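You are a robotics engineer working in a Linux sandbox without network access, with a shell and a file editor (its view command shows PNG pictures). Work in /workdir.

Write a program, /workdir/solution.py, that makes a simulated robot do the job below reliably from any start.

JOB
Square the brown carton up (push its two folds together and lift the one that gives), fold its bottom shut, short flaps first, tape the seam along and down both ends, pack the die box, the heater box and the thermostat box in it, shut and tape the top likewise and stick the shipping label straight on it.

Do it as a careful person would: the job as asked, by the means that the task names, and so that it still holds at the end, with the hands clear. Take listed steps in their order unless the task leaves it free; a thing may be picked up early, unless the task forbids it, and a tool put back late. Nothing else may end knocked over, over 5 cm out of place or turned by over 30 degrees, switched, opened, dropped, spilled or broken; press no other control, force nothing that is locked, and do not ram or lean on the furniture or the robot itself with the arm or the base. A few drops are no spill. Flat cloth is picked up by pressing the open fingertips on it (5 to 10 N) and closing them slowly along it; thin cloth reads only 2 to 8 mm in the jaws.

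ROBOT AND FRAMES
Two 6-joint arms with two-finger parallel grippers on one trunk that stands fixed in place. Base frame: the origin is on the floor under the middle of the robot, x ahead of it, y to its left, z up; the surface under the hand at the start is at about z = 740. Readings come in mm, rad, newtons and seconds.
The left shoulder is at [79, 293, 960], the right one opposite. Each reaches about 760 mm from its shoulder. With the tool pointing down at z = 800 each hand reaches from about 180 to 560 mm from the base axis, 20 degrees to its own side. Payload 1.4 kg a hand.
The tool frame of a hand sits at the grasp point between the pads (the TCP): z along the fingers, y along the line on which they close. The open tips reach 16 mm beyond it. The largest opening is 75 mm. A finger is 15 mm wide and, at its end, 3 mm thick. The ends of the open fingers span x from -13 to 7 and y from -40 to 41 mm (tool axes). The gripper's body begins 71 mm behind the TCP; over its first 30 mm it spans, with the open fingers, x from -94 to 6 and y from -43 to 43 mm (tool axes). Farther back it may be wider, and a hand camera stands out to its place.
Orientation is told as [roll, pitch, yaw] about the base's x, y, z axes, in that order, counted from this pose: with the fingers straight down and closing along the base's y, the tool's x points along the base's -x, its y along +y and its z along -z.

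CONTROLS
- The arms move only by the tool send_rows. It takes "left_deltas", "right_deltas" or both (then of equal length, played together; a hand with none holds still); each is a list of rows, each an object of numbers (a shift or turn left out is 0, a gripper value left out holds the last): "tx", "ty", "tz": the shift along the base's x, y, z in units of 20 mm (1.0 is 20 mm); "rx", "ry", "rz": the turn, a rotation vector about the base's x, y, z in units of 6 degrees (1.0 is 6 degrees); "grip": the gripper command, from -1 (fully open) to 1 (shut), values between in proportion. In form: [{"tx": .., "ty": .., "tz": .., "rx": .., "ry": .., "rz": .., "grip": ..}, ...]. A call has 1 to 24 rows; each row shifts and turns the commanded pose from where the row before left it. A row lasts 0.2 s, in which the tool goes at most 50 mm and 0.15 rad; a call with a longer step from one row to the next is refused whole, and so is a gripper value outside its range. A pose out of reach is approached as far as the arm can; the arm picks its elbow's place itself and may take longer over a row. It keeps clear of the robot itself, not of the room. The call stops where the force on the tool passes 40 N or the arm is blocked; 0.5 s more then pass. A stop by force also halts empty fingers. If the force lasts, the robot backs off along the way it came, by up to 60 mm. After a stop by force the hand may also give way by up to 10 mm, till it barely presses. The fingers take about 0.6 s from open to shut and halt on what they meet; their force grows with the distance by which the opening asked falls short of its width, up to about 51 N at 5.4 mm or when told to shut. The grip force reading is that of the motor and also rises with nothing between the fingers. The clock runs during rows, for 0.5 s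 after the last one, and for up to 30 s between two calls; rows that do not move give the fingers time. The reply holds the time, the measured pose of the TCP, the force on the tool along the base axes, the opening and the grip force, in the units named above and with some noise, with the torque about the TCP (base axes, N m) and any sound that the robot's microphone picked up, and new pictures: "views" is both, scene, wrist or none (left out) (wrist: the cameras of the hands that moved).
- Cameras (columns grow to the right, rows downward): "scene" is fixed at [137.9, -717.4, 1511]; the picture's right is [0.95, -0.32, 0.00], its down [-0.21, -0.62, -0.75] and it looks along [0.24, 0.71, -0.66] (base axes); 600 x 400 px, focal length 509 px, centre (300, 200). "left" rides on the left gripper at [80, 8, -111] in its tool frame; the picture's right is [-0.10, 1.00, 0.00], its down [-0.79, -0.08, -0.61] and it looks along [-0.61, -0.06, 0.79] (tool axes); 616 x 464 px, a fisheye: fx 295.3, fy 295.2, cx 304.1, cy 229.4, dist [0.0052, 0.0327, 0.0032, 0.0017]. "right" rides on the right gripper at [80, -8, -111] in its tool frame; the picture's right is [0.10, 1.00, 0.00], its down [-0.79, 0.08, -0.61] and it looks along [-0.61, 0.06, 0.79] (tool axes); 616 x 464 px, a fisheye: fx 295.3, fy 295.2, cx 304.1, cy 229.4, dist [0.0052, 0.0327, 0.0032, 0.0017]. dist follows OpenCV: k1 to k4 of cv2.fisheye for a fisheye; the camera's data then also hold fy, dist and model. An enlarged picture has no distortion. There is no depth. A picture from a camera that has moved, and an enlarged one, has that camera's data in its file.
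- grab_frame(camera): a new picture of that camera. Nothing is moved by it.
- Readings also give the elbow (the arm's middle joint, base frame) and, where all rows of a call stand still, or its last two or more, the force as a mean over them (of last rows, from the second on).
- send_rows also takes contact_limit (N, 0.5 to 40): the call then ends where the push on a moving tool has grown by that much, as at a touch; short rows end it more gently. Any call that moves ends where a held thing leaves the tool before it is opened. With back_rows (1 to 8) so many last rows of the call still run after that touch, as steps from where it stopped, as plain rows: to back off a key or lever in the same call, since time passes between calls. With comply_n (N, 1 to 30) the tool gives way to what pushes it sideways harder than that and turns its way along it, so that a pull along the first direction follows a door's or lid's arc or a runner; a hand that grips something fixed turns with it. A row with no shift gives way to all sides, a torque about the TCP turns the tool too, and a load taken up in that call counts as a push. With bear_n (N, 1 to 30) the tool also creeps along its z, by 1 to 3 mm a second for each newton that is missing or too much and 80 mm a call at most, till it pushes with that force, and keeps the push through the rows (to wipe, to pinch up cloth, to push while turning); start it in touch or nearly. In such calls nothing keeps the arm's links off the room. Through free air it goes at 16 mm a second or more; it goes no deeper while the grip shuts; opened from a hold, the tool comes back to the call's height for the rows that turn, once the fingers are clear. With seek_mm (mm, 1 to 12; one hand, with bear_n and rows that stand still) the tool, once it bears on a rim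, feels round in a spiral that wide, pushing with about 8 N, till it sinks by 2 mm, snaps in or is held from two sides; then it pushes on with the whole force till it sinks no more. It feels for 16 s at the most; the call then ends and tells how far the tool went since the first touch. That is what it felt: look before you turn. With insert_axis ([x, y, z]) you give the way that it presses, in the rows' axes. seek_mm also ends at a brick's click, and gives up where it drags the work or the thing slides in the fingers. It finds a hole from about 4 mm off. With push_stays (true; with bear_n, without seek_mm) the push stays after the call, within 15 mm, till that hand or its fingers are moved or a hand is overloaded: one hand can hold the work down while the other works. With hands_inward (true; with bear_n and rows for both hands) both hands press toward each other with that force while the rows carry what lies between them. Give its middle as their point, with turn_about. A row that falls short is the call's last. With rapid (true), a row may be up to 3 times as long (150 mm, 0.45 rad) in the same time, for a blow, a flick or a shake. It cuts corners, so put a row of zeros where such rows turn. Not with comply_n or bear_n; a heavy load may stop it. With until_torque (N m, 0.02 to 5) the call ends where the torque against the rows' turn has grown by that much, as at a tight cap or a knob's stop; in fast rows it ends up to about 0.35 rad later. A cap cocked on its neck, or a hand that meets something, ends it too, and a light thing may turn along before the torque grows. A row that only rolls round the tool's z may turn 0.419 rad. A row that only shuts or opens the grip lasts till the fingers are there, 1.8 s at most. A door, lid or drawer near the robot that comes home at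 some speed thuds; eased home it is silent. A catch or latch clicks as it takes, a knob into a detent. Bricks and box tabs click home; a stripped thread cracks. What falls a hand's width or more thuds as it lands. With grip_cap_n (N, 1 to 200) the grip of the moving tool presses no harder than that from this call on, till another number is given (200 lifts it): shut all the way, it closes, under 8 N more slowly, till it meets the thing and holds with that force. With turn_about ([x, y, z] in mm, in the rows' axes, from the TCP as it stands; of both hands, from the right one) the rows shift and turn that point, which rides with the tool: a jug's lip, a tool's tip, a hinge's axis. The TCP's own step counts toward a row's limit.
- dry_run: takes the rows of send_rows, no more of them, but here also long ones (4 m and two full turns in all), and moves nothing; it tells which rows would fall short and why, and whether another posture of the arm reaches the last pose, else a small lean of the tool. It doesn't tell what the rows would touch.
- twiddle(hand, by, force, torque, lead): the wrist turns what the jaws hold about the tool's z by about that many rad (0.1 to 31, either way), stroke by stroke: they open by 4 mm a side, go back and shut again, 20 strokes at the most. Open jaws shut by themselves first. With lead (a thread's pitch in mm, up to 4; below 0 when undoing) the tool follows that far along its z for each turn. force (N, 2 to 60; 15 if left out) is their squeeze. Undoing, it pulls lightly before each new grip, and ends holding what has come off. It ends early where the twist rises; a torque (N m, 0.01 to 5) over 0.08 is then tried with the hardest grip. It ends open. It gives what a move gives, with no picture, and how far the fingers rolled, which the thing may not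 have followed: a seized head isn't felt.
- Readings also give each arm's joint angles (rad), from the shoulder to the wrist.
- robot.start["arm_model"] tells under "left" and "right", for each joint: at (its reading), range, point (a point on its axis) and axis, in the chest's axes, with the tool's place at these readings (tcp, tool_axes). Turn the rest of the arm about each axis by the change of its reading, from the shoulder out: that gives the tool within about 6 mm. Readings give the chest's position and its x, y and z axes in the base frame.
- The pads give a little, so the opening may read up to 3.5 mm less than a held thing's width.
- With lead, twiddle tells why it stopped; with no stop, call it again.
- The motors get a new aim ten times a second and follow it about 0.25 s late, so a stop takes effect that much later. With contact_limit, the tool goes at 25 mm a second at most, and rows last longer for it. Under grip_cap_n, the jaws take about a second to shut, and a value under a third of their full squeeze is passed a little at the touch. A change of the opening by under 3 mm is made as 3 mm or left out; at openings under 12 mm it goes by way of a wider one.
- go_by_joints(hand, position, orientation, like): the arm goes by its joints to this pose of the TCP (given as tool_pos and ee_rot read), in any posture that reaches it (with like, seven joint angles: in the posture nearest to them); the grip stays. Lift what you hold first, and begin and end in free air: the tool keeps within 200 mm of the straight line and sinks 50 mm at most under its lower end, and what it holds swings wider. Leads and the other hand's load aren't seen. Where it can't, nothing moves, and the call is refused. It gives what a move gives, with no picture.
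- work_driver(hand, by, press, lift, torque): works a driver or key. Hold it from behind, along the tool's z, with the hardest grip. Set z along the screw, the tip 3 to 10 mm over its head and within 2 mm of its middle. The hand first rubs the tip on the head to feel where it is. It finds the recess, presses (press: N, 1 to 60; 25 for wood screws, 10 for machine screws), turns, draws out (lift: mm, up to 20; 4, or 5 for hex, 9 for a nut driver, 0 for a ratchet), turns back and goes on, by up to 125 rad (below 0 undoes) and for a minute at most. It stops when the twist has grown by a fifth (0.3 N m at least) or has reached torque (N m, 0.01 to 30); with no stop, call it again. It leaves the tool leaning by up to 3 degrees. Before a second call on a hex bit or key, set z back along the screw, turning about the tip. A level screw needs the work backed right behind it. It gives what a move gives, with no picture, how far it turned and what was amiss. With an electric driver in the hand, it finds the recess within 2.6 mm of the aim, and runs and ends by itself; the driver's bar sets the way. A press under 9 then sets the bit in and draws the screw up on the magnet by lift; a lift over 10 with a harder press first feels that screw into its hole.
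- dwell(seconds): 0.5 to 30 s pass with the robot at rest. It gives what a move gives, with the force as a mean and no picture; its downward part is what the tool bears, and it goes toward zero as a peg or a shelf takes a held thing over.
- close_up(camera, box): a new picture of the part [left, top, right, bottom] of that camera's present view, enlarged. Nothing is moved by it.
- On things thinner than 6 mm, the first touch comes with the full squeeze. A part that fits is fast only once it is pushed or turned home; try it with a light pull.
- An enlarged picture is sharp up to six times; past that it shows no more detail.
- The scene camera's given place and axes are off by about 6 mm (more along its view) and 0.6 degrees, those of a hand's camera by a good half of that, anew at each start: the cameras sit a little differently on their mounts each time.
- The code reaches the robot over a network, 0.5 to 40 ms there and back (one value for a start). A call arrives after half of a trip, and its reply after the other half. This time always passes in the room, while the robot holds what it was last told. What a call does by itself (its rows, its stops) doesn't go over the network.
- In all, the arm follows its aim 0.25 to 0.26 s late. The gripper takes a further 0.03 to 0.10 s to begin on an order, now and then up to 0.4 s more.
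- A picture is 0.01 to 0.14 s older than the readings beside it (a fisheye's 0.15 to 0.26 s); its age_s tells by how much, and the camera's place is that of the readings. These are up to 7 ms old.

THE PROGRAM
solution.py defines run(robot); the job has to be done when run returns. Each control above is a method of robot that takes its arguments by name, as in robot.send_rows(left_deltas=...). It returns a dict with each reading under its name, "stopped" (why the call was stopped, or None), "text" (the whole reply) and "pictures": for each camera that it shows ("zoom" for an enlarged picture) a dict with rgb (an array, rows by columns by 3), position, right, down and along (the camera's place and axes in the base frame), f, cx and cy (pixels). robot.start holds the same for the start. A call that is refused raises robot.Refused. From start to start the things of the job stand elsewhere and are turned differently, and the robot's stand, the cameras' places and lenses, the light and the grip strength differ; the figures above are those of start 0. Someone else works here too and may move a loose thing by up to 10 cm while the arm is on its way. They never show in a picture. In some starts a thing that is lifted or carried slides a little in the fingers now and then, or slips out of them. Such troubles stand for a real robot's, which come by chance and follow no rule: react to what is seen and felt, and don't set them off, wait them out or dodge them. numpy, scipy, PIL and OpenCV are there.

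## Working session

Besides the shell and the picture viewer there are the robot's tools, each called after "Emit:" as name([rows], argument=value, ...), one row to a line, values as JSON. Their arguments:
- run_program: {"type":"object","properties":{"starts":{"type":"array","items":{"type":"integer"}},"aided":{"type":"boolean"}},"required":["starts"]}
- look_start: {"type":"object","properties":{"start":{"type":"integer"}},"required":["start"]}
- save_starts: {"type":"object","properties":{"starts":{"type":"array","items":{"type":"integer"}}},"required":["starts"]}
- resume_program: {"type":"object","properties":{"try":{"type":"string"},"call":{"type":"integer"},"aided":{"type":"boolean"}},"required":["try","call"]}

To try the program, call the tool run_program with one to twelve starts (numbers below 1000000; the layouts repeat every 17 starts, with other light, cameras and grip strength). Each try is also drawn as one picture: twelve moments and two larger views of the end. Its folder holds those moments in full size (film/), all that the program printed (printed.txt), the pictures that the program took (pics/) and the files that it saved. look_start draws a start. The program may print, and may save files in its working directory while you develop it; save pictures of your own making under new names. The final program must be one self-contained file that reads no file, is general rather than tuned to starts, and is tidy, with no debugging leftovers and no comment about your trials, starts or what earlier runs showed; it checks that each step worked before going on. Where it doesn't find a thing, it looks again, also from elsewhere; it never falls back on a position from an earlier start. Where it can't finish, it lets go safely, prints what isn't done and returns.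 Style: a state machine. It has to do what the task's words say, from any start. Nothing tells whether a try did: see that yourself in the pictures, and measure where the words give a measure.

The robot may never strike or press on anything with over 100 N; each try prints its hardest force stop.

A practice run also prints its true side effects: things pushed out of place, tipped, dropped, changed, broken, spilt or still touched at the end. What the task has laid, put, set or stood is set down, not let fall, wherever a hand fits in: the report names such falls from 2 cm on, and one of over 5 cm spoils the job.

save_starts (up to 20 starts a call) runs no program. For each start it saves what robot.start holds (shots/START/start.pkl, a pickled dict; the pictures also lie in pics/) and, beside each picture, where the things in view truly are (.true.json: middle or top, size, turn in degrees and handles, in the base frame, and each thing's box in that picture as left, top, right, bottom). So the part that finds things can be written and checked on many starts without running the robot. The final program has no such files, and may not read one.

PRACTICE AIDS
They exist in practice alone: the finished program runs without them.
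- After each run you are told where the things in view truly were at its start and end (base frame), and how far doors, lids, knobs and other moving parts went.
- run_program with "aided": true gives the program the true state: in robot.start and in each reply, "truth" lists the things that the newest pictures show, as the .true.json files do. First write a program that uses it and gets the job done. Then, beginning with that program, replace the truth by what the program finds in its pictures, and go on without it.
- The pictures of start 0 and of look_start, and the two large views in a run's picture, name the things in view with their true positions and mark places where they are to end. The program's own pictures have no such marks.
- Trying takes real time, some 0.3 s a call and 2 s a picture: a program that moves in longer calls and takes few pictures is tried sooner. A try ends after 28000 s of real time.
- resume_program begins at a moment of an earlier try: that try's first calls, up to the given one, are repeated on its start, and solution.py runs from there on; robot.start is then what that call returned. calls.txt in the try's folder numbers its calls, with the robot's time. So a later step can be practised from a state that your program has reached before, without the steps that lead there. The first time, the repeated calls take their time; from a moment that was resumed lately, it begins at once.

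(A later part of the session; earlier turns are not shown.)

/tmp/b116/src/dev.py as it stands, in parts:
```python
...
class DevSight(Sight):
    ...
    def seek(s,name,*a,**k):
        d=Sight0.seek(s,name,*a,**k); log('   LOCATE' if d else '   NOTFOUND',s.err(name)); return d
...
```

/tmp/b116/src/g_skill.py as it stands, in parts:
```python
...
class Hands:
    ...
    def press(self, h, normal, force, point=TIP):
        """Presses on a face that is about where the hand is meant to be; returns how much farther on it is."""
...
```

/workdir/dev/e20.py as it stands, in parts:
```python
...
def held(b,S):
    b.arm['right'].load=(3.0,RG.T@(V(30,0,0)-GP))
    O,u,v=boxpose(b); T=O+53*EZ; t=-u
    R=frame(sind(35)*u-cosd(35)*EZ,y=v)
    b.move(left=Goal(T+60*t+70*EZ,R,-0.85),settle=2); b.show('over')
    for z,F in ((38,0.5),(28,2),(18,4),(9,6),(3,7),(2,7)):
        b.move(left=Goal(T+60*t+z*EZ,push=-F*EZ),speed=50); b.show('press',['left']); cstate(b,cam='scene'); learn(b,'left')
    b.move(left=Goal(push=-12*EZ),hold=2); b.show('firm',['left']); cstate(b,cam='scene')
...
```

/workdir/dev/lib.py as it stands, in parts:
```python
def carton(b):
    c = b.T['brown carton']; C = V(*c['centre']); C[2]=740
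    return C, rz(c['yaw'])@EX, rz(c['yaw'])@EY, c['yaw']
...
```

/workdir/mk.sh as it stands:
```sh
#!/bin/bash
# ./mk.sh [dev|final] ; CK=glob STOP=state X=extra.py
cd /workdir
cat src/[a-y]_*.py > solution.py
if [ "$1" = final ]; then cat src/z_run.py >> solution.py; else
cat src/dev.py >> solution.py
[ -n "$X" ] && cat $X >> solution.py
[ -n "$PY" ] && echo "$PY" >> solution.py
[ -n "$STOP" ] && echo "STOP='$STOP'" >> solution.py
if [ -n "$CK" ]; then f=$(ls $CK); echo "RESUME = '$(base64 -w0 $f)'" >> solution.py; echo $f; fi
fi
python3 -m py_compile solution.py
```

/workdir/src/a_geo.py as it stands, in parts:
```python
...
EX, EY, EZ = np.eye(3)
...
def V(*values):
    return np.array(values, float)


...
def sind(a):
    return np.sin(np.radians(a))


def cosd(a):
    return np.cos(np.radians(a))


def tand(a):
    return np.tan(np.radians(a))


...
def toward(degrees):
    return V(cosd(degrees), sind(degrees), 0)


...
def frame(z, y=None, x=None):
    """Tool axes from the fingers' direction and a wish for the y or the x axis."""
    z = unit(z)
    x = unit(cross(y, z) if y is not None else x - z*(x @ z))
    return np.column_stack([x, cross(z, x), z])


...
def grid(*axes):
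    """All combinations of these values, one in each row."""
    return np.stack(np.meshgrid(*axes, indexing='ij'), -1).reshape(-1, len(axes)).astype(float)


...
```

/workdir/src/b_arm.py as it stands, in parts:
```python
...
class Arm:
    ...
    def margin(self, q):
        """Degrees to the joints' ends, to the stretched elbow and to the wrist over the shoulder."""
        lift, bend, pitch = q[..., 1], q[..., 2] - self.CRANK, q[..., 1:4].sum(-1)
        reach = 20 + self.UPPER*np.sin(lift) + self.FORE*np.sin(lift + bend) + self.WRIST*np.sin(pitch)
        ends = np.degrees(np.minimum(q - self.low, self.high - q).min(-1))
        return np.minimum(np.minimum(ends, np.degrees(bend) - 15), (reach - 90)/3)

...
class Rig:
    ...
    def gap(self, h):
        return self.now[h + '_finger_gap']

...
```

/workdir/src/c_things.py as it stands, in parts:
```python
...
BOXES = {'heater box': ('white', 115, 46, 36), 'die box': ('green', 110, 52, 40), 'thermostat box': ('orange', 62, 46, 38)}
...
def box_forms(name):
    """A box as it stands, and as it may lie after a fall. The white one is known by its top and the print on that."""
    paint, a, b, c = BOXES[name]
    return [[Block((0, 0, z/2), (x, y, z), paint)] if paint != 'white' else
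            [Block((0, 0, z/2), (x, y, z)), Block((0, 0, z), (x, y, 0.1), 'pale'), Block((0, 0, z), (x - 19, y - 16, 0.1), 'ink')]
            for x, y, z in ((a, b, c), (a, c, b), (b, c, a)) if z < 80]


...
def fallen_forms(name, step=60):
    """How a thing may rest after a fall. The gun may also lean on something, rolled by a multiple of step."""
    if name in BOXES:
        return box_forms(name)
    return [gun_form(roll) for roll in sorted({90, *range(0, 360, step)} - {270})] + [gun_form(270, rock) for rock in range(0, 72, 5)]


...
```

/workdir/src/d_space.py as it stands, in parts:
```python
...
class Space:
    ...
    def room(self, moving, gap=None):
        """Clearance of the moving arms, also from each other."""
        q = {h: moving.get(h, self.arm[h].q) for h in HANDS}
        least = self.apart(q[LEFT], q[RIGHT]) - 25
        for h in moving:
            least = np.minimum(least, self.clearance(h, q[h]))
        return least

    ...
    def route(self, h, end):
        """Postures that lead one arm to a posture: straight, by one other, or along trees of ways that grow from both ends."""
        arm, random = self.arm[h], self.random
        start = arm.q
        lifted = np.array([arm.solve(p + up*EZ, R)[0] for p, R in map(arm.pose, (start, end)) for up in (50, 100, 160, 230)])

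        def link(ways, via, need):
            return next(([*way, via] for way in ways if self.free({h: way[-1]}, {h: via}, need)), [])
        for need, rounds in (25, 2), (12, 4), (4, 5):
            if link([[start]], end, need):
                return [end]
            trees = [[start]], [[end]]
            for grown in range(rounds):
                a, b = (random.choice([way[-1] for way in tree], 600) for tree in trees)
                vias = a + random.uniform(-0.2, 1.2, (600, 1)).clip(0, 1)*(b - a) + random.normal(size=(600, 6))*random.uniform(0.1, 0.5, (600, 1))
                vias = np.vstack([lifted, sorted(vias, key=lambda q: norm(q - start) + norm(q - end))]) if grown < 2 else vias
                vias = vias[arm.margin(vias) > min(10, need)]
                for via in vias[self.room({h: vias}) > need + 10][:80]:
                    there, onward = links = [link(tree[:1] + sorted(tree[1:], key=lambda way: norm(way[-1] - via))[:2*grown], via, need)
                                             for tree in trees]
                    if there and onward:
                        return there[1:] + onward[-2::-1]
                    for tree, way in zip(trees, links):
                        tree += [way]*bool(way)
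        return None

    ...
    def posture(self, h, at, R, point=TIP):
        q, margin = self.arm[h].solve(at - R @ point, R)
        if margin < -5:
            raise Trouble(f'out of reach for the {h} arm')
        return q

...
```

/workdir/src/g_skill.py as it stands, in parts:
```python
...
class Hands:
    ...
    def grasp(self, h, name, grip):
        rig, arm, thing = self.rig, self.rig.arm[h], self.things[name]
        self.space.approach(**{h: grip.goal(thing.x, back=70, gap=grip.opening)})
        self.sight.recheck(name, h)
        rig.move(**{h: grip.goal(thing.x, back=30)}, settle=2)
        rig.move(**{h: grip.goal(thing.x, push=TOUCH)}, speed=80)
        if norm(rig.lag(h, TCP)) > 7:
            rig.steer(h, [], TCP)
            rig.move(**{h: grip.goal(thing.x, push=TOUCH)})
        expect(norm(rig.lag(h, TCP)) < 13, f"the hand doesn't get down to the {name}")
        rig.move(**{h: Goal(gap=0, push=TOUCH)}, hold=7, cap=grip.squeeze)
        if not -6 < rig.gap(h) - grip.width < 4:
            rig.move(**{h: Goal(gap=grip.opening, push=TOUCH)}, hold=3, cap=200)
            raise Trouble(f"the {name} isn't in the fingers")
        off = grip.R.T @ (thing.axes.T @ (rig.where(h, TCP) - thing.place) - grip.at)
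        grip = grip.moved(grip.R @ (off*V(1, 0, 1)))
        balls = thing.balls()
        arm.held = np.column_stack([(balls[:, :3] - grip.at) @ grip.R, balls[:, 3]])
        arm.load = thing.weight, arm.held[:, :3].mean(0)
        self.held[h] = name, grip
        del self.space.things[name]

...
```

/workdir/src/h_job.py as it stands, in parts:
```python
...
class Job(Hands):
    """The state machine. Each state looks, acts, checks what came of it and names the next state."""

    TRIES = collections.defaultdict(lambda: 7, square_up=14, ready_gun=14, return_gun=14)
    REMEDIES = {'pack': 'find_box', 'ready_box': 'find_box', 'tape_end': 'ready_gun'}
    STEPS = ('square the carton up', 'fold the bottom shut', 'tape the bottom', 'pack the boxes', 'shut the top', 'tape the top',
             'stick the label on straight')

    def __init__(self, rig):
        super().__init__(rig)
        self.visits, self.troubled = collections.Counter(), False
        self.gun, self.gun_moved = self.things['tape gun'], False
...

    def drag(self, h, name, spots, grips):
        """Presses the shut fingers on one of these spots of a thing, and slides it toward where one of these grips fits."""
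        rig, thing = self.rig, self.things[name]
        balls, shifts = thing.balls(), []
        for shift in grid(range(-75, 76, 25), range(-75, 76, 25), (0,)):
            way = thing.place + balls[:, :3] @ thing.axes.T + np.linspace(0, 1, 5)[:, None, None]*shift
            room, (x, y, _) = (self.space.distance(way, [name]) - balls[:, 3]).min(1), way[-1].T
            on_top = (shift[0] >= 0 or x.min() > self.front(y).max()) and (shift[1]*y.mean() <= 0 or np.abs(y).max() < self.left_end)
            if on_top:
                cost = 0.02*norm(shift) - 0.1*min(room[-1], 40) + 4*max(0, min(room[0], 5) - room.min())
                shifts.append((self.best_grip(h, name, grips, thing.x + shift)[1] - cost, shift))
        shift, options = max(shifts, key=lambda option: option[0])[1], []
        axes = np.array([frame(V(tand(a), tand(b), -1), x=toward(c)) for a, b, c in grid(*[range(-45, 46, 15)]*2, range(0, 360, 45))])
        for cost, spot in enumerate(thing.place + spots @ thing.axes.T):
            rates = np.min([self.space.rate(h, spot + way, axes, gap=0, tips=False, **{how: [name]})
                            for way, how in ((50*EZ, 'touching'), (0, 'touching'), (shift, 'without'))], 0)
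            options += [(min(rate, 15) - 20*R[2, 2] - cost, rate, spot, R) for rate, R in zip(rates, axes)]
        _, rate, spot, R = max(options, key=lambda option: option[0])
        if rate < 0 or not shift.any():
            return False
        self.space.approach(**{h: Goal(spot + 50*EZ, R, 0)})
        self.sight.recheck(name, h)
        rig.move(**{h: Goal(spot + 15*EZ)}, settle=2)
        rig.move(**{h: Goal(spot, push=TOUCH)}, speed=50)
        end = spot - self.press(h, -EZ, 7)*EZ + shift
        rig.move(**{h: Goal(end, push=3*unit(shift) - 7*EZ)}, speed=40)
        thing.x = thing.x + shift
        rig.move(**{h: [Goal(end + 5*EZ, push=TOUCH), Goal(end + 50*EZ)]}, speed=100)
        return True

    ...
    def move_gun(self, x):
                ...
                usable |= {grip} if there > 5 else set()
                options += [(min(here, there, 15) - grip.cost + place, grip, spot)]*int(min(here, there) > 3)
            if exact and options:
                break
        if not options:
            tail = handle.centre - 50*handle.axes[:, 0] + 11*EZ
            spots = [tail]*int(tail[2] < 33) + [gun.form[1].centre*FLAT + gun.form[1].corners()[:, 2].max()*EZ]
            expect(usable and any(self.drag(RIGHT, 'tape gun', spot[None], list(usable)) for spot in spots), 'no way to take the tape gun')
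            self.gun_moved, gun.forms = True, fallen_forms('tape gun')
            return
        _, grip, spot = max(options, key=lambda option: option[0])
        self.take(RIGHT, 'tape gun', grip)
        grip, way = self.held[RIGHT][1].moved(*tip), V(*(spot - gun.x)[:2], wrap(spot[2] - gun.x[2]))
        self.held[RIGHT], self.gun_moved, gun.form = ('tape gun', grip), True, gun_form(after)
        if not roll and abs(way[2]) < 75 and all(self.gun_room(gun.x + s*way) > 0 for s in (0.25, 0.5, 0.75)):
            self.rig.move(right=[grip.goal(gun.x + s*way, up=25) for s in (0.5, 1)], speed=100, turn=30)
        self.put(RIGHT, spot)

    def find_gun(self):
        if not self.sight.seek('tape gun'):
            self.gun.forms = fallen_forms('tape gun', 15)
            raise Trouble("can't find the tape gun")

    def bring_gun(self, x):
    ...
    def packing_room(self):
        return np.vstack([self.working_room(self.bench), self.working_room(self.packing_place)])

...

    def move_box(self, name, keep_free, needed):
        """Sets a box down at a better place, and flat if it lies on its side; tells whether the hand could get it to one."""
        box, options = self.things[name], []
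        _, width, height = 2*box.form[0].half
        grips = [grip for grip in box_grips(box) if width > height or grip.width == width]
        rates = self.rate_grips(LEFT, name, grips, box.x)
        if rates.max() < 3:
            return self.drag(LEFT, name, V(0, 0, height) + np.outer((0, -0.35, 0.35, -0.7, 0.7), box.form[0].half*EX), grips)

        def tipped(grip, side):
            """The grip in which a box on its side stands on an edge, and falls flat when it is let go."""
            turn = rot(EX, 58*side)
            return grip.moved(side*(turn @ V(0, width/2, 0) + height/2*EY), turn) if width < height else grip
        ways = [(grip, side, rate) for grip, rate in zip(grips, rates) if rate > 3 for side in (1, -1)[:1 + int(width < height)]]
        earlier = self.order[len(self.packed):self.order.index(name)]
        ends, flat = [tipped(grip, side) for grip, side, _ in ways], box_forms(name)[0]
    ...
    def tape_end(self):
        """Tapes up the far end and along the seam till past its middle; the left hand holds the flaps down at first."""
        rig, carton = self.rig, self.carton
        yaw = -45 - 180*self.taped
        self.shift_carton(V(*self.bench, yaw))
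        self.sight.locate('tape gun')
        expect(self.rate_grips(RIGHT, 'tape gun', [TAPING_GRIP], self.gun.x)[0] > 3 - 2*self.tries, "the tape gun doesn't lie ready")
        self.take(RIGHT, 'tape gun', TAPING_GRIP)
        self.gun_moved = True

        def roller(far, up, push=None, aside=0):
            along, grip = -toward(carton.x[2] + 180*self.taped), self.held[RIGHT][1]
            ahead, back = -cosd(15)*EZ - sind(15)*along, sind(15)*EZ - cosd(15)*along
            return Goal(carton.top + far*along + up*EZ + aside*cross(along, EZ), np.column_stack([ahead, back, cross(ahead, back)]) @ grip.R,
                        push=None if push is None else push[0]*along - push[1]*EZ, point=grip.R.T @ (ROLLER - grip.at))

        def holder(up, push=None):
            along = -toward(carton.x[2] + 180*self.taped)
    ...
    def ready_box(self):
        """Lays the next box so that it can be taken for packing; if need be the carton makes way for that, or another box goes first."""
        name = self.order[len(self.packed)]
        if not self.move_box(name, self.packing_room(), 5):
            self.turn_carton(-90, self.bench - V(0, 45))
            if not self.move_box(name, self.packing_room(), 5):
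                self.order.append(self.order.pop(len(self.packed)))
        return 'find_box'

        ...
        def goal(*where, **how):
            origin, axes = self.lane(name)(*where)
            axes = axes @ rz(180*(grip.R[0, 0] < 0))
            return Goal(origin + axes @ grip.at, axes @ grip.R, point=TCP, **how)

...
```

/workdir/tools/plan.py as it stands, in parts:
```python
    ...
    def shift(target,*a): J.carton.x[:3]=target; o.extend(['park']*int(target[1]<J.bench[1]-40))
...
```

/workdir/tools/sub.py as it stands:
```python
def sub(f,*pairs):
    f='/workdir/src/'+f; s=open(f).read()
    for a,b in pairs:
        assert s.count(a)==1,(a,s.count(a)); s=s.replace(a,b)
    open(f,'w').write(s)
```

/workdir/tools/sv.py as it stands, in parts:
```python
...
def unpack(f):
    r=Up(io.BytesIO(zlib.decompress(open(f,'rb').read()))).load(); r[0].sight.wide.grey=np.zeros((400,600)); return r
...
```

```bash
cd /workdir; cat > /tmp/e.py <<'E'
exec(open('tools/sub.py').read())
sub('h_job.py',
("square_up=14, ready_gun=14, return_gun=14)", "square_up=14, ready_gun=14, return_gun=14, find_box=13, ready_box=12)"),
("def drag(self, h, name, spots, grips):", "def drag(self, h, name, spots, grips, need=0):"),
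("""        axes = np.array([frame(V(tand(a), tand(b), -1), x=toward(c)) for a, b, c in grid(*[range(-45, 46, 15)]*2, range(0, 360, 45))])
""", """        axes = np.array([frame(sind(pitch)*toward(a) - cosd(pitch)*EZ, x=toward(a + c))
                         for pitch, a, c in grid(range(5, 56, 10), range(0, 360, 20), range(0, 360, 30))])
"""),
("""            options += [(min(rate, 15) - 20*R[2, 2] - cost, rate, spot, R) for rate, R in zip(rates, axes)]
        _, rate, spot, R = max(options, key=lambda option: option[0])
        if rate < 0 or not shift.any():
            return False
""", """            options += [(min(rate, 20) - 20*R[2, 2] - cost + self.space.random.uniform(0, min(6, self.tries - 1)), spot, R)
                        for rate, R in zip(rates, axes) if rate > need]
        if not options or not shift.any():
            return False
        _, spot, R = max(options, key=lambda option: option[0])
"""),
("""        end = spot - self.press(h, -EZ, 7)*EZ + shift
""", """        end, thing.forms = spot - self.press(h, -EZ, 7)*EZ + shift, fallen_forms(name)
"""),
("            self.gun_moved, gun.forms = True, fallen_forms('tape gun')\n", "            self.gun_moved = True\n"),
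("""    def find_gun(self):
        if not""", """    def find_gun(self):
        \"\"\"After a fall or a slide the gun may also have pushed the carton.\"\"\"
        if self.gun.forms:
            self.sight.seek('carton')
        if not"""),
("def move_box(self, name, keep_free, needed):", "def move_box(self, name, keep_free, needed, leeway=0):"),
("box.form[0].half*EX), grips)", "box.form[0].half*EX), grips, leeway)"),
("        if not self.move_box(name, self.packing_room(), 5):\n            self.turn_carton", "        if self.tries > 4 or not self.move_box(name, self.packing_room(), 5, 18):\n            self.turn_carton"),
)
sub('g_skill.py',
("""        if not -6 < rig.gap(h) - grip.width < 4:
""", """        if not -6 < rig.gap(h) - grip.width < 4:
            if name in BOXES:
                thing.forms = [form for form in box_forms(name) if -4 < rig.gap(h) - 2*form[0].half[1] < 3] or thing.forms
"""))
sub('d_space.py',
("""        for need, rounds in (25, 2), (12, 4), (4, 5):
""", """        for need, rounds in (25, 2), (12, 4), (4, 5), (self.room({h: np.array([start, end])}).min().clip(max=4) - 2, 3):
"""),
("arm.margin(vias) > min(10, need)", "arm.margin(vias) > np.clip(need, 2, 10)"))
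E
python /tmp/e.py; cat > /tmp/t.py <<'E'
exec(open('tools/sv.py').read())
import time
for ck in ('ck_0348_ready_gun','ck_0349_ready_gun','ck_0352_ready_gun'):
    r=unpack(f'runs/119_start64/{ck}.pkl'); job=r[0]; sp=job.space; arm=job.rig.arm[RIGHT]
    name,grip=job.held[RIGHT]
    for x in (job.gun.x, job.gun_place):
        g=grip.goal(x,up=42)
        try: q=sp.posture(RIGHT,g.at,g.R,g.point)
        except Trouble as e: print(e); continue
        t=time.time(); w=sp.route(RIGHT,q); print(ck,w and len(w),round(time.time()-t,1))
E
python /tmp/t.py; sed -n 1,114p src/dev.py | head -120; grep -n "def frame" -A10 src/a_geo.py
```

```text
ck_0348_ready_gun 1 7.6
ck_0348_ready_gun 2 22.3
ck_0349_ready_gun 3 6.9
ck_0349_ready_gun 2 18.5
ck_0352_ready_gun 2 16.5
ck_0352_ready_gun 2 0.2
np.set_printoptions(precision=1, suppress=True, linewidth=200)
import pickle, base64, time, zlib, io, traceback, collections
NAMES={'tape gun':'red tape gun','label feeder':'shipping label'}
import sys; DEV0=sys._getframe().f_lineno
MAXT=3; STATE=None; RESUME=None; STOP='end'; LOG=[]
def log(*a):
    LOG.append(' '.join(str(x) for x in a)); open('log.txt','w').write('\n'.join(LOG)+'\n')
def caller(skip=()):
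    return '<'.join(f'{f.name}:{f.lineno}' for f in traceback.extract_stack()[:-2][::-1] if f.name not in ('go','move','<lambda>','call','send','run','travel','approach','glances','step','logged','both','<listcomp>')+skip and f.lineno<DEV0 and 'solution' in f.filename)[:44]
class DevRig(Rig):
    def __init__(s, robot):
        s.T = {}; s.newest = {}; s.n = 0; s.pics=3
        s.note(robot.start); Rig.__init__(s, robot)
    def note(s, r):
        if r.get('truth') and r.get('pictures'):
            s.newest = {t['name'].replace('brown carton ', ''): t for t in r['truth']}; s.T.update(s.newest)
    def call(s, name, **kw):
        s.n += 1
        r = Rig.call(s, name, **kw); s.note(r)
        for h in HANDS:
            if h+'_deltas' in kw and len(kw[h+'_deltas'])<24:
                p,R=s.reading(h); d=s.sent[h][0]-p
                if norm(d)>50: open('off.txt','a').write(f"{s.n} {h} {caller().split('<')[0]} {norm(d):.0f} {np.degrees(norm(log_rot(s.sent[h][1]@R.T))):.0f} {norm(s.force(h)):.1f} {int(f'({h} hand): the arm was blocked' in r['text'])}\n")
        extra = [l for l in r['text'].split('\n') if l and not l.startswith(('left_','right_','clock','chest','left joints','right joints','truth','stops so far'))]
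        if extra and name=='send_rows': log(f'[{s.n}] TEXT', extra)
        if r.get('pictures'): log(f'[{s.n}] pic#{SHOT[0]+1}', kw.get('camera'), s.truth())
        return r
    def truth(s):
        o=[]
        for n,t in s.newest.items():
            if n=='brown carton': o.append(f"C{t['centre']}y{t['yaw']:.0f}t{t['tilt']}".replace('.0','').replace(' ',''))
            elif 'now' in t and (abs(t['now'])>2) and n not in ('back wall','right wall'): o.append(''.join(w[0] if w!='back' else 'k' for w in n.split()[:2])+f"={t['now']:.0f}")
        return ' '.join(sorted(o))
    def realign(s):
        if s.adrift: log('   REALIGN',s.adrift)
        Rig.realign(s)
    def move(s, **kw):
        try: Rig.move(s, **kw)
        finally:
            o = f"[{s.n}] t{s.now['clock']:.0f} {caller()}"+(f' MARGIN{s.margin:.0f}' if s.margin<2 else '')
            for h in HANDS:
                if kw.get(h):
                    g=kw[h][-1] if isinstance(kw[h],list) else kw[h]
                    p, R = s.pose(h); pc, Rc = s.wanted(h,g.point)
                    o += f" | {h[0]} {s.where(h,g.point).round()} e{s.where(h,g.point)-pc} r{np.degrees(norm(log_rot(R@Rc.T))):.0f} F{V(*s.now[h+'_contact_force']).round()} g{s.gap(h):.0f}"
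            snap=SNAP and any(k in o for k in SNAP)
            log(o.replace('. ',' ').replace('.]',']').replace('  ',' ').replace('  ',' '))
            if snap and sys.exc_info()[0] is None: JOB[0].sight.take(SNAPCAM,JOB[0].carton.place+CORNERS*V(150,150,130)+130*EZ)
SNAP=(); SNAPCAM='scene'
def true_state(T,name,thing):
    if name=='carton':
        if 'left wall' in T and 'right wall' in T:
            a,b=V(*T['left wall']['centre']),V(*T['right wall']['centre']); return V(*((a+b)/2)[:2],heading(b-a))
        if 'back wall' in T and 'brown carton' in T:
            a,b=V(*T['back wall']['centre']),V(*T['brown carton']['centre']); return V(*((a+b)/2)[:2],T['brown carton']['yaw'])
    elif NAMES.get(name,name) in T:
        k=T[NAMES.get(name,name)]; return V(*k['centre'][:2],k['yaw'])
JOB=[None]; SHOT=[0]
def dump(name,*what):
    job=JOB[0]; step=job.__dict__.pop('step',None); f=io.BytesIO(); Pk(f).dump((job,*what)); open(name,'wb').write(zlib.compress(f.getvalue()))
    if step: job.step=step
class DevSight(Sight):
    def view(s,camera,picture,*a,**k):
        if JOB[0]: SHOT[0]+=1; dump(f'sv_{SHOT[0]:03d}.pkl',camera,k)
        return Sight0.view(s,camera,picture,*a,**k)
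    def err(s,name):
        t=s.things[name]; y=true_state(s.rig.newest,name,t)
        return f'{name} x={t.x.round()} err='+('?' if y is None else f'{V(*(t.x[:2]-y[:2]),wrap(t.x[2]-y[2],t.period))}')
    def seek(s,name,*a,**k):
        d=Sight0.seek(s,name,*a,**k); log('   LOCATE' if d else '   NOTFOUND',s.err(name)); return d
    def measure(s,view,thing):
        r=Sight0.measure(s,view,thing); t=s.rig.newest.get('shipping label'); log('   MEASURE',thing.x,r,LASTFIT[0],t and (t['centre'],t['yaw'],t['tilt'])); return r
    def recheck(s,name,*a,**k):
        try: return Sight0.recheck(s,name,*a,**k)
        finally: log('   RECHECK',s.err(name),LASTFIT[0])
    def check_hold(s,h,form,origin,axes,*a):
        r=Sight0.check_hold(s,h,form,origin,axes,*a); R=s.rig.pose(h)[1]
        n=JOB[0].held[h][0] if h in JOB[0].held else 'label'; t=s.rig.newest.get(NAMES.get(n,n)); c=V(0,0,29) if 'gun' in n else form[0].centre
        log('   HOLD',n,r and f'{R.T@(r[0]-origin)}{R.T@np.degrees(log_rot(r[1]@axes.T))}',LASTFIT[0],t and f"true y{t['yaw']} t{t['tilt']}"+''.join(f" | {o+a@c-V(*t['centre'])} y{heading(a[:,0]):.0f} t{np.degrees(np.arccos(a[2,2])):.0f}" for o,a in [(origin,axes)]+[r]*bool(r))); return r
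    def shows(s,*a):
        r=Sight0.shows(s,*a); log('   SHOWS',round(r,2)); r<0.9 and log('TROUBLE shows'); return r
LASTFIT=['']; Fit0=Fit
class Fit(Fit0):
    def __init__(f,*a,**k):
        Fit0.__init__(f,*a,**k); LASTFIT[0]=f'm{f.match:.2f} s{f.sight:.2f} n{f.matched:.0f}'
Sight0=Sight; Sight=DevSight
class Pk(pickle.Pickler):
    def persistent_id(s,o):
        if isinstance(o,type) and globals().get(o.__name__) is o and (o is Form or o.__module__==Pk.__module__): return o.__name__
        if o is ROBOT: return 'ROBOT'
        if o is Block.RING: return 'RING'
        if o is CORNERS: return 'CORNERS'
        if isinstance(o,np.ndarray) and o.size>20000: return 'NONE'
class Up(pickle.Unpickler):
    def persistent_load(s,n): return Block.RING if n=='RING' else None if n=='NONE' else globals()[n]
def patch(job): pass
def run(robot):
    global ROBOT; ROBOT=robot
    if RESUME:
        job,state=Up(io.BytesIO(zlib.decompress(base64.b64decode(RESUME)))).load()
        job.sight.wide.grey=np.zeros((400,600)); [a.__dict__.setdefault('restraint',1.0) for a in job.rig.arm.values()]; patch(job); state=STATE or state
    else:
        job=Job(DevRig(robot)); state='survey'
    step=job.step; JOB[0]=job
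    def logged(state):
        dump(f'ck_{job.rig.n:04d}_{state}.pkl',state)
        log(f'=== {state} call {job.rig.n} t{job.rig.now["clock"]:.0f}')
        if state==STOP or sum(l.startswith('TROUBLE') for l in LOG)>=MAXT: return 'end'
        try: return step(state)
        except Trouble as why:
            log('TROUBLE',why,[f'{f.name}:{f.lineno}' for f in traceback.extract_tb(why.__traceback__)][2:]); raise
    job.step=logged
    try: job.run(state)
    finally: print(f'calls {job.rig.n} t {job.rig.now["clock"]:.0f}')
98:def frame(z, y=None, x=None):
99-    """Tool axes from the fingers' direction and a wish for the y or the x axis."""
100-    z = unit(z)
101-    x = unit(cross(y, z) if y is not None else x - z*(x @ z))
102-    return np.column_stack([x, cross(z, x), z])
103-
104-
105-def on_table(p):
106-    return V(p[0], p[1], TABLE)
107-
108-
```

```bash
cd /workdir; python - <<'E'
exec(open('tools/sub.py').read())
sub('d_space.py',(".min().clip(max=4) - 2, 3)", ".min().clip(-15, 4) - 2, 3)"))
E
timeout 500 python tools/dry.py 8 13 2>&1 | tail -12; PY="MAXT=14" ./mk.sh
```

```text
8: ready_un m28; ready_un m99; make_rom di(c1) m45; make_rom m99; squareup m28 a47; squareup m99; stand_up m19; fold_sap m16; fold_sap m27; creaseps m27; fold_lap m27; fold_lap m35 a50; tape_end m28 a46; check_pe m90; tape_end m28 a46; check_pe m90; tip_over m21; stand_up m29; find_box m99; packck di(c0) m15; find_box m99; packck he(c0) m16; find_box m99; ready_ox m18 14s; find_box m99; ready_ox th(c2) m35; find_box m99; packck th(c0) m16; find_box m99; fold_sap m20; fold_sap m38; creaseps m44; fold_lap m28; fold_lap m42 a49; tape_end m28 a46; check_pe m90; tape_end m20 a46; check_pe m90; peel_lel m20; lay_lael m34; check_el m90; returnun m28; returnun m99; withdraw m28; t=971
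13: ready_un m27; ready_un m99; make_rom di(c0) m37; make_rom th(c1) m18; make_rom m99; squareup m27 a47; squareup m99; stand_up m25; fold_sap m16; fold_sap m27; creaseps m27; fold_lap m27; fold_lap m35 a50; tape_end m28 a46; check_pe m90; tape_end m28 a46; check_pe m90; tip_over m21; stand_up m29; find_box m99; packck di(c0) m15; find_box m99; packck he(c0) m6; find_box m99; packck th(c0) m16; find_box m99; fold_sap m20; fold_sap m38; creaseps m44; fold_lap m28; fold_lap m42 a49; tape_end m29 a46; check_pe m90; tape_end m20 a46; check_pe m90; peel_lel m27; lay_lael m34; check_el m90; returnun m27; returnun m99; withdraw m28; t=913
```

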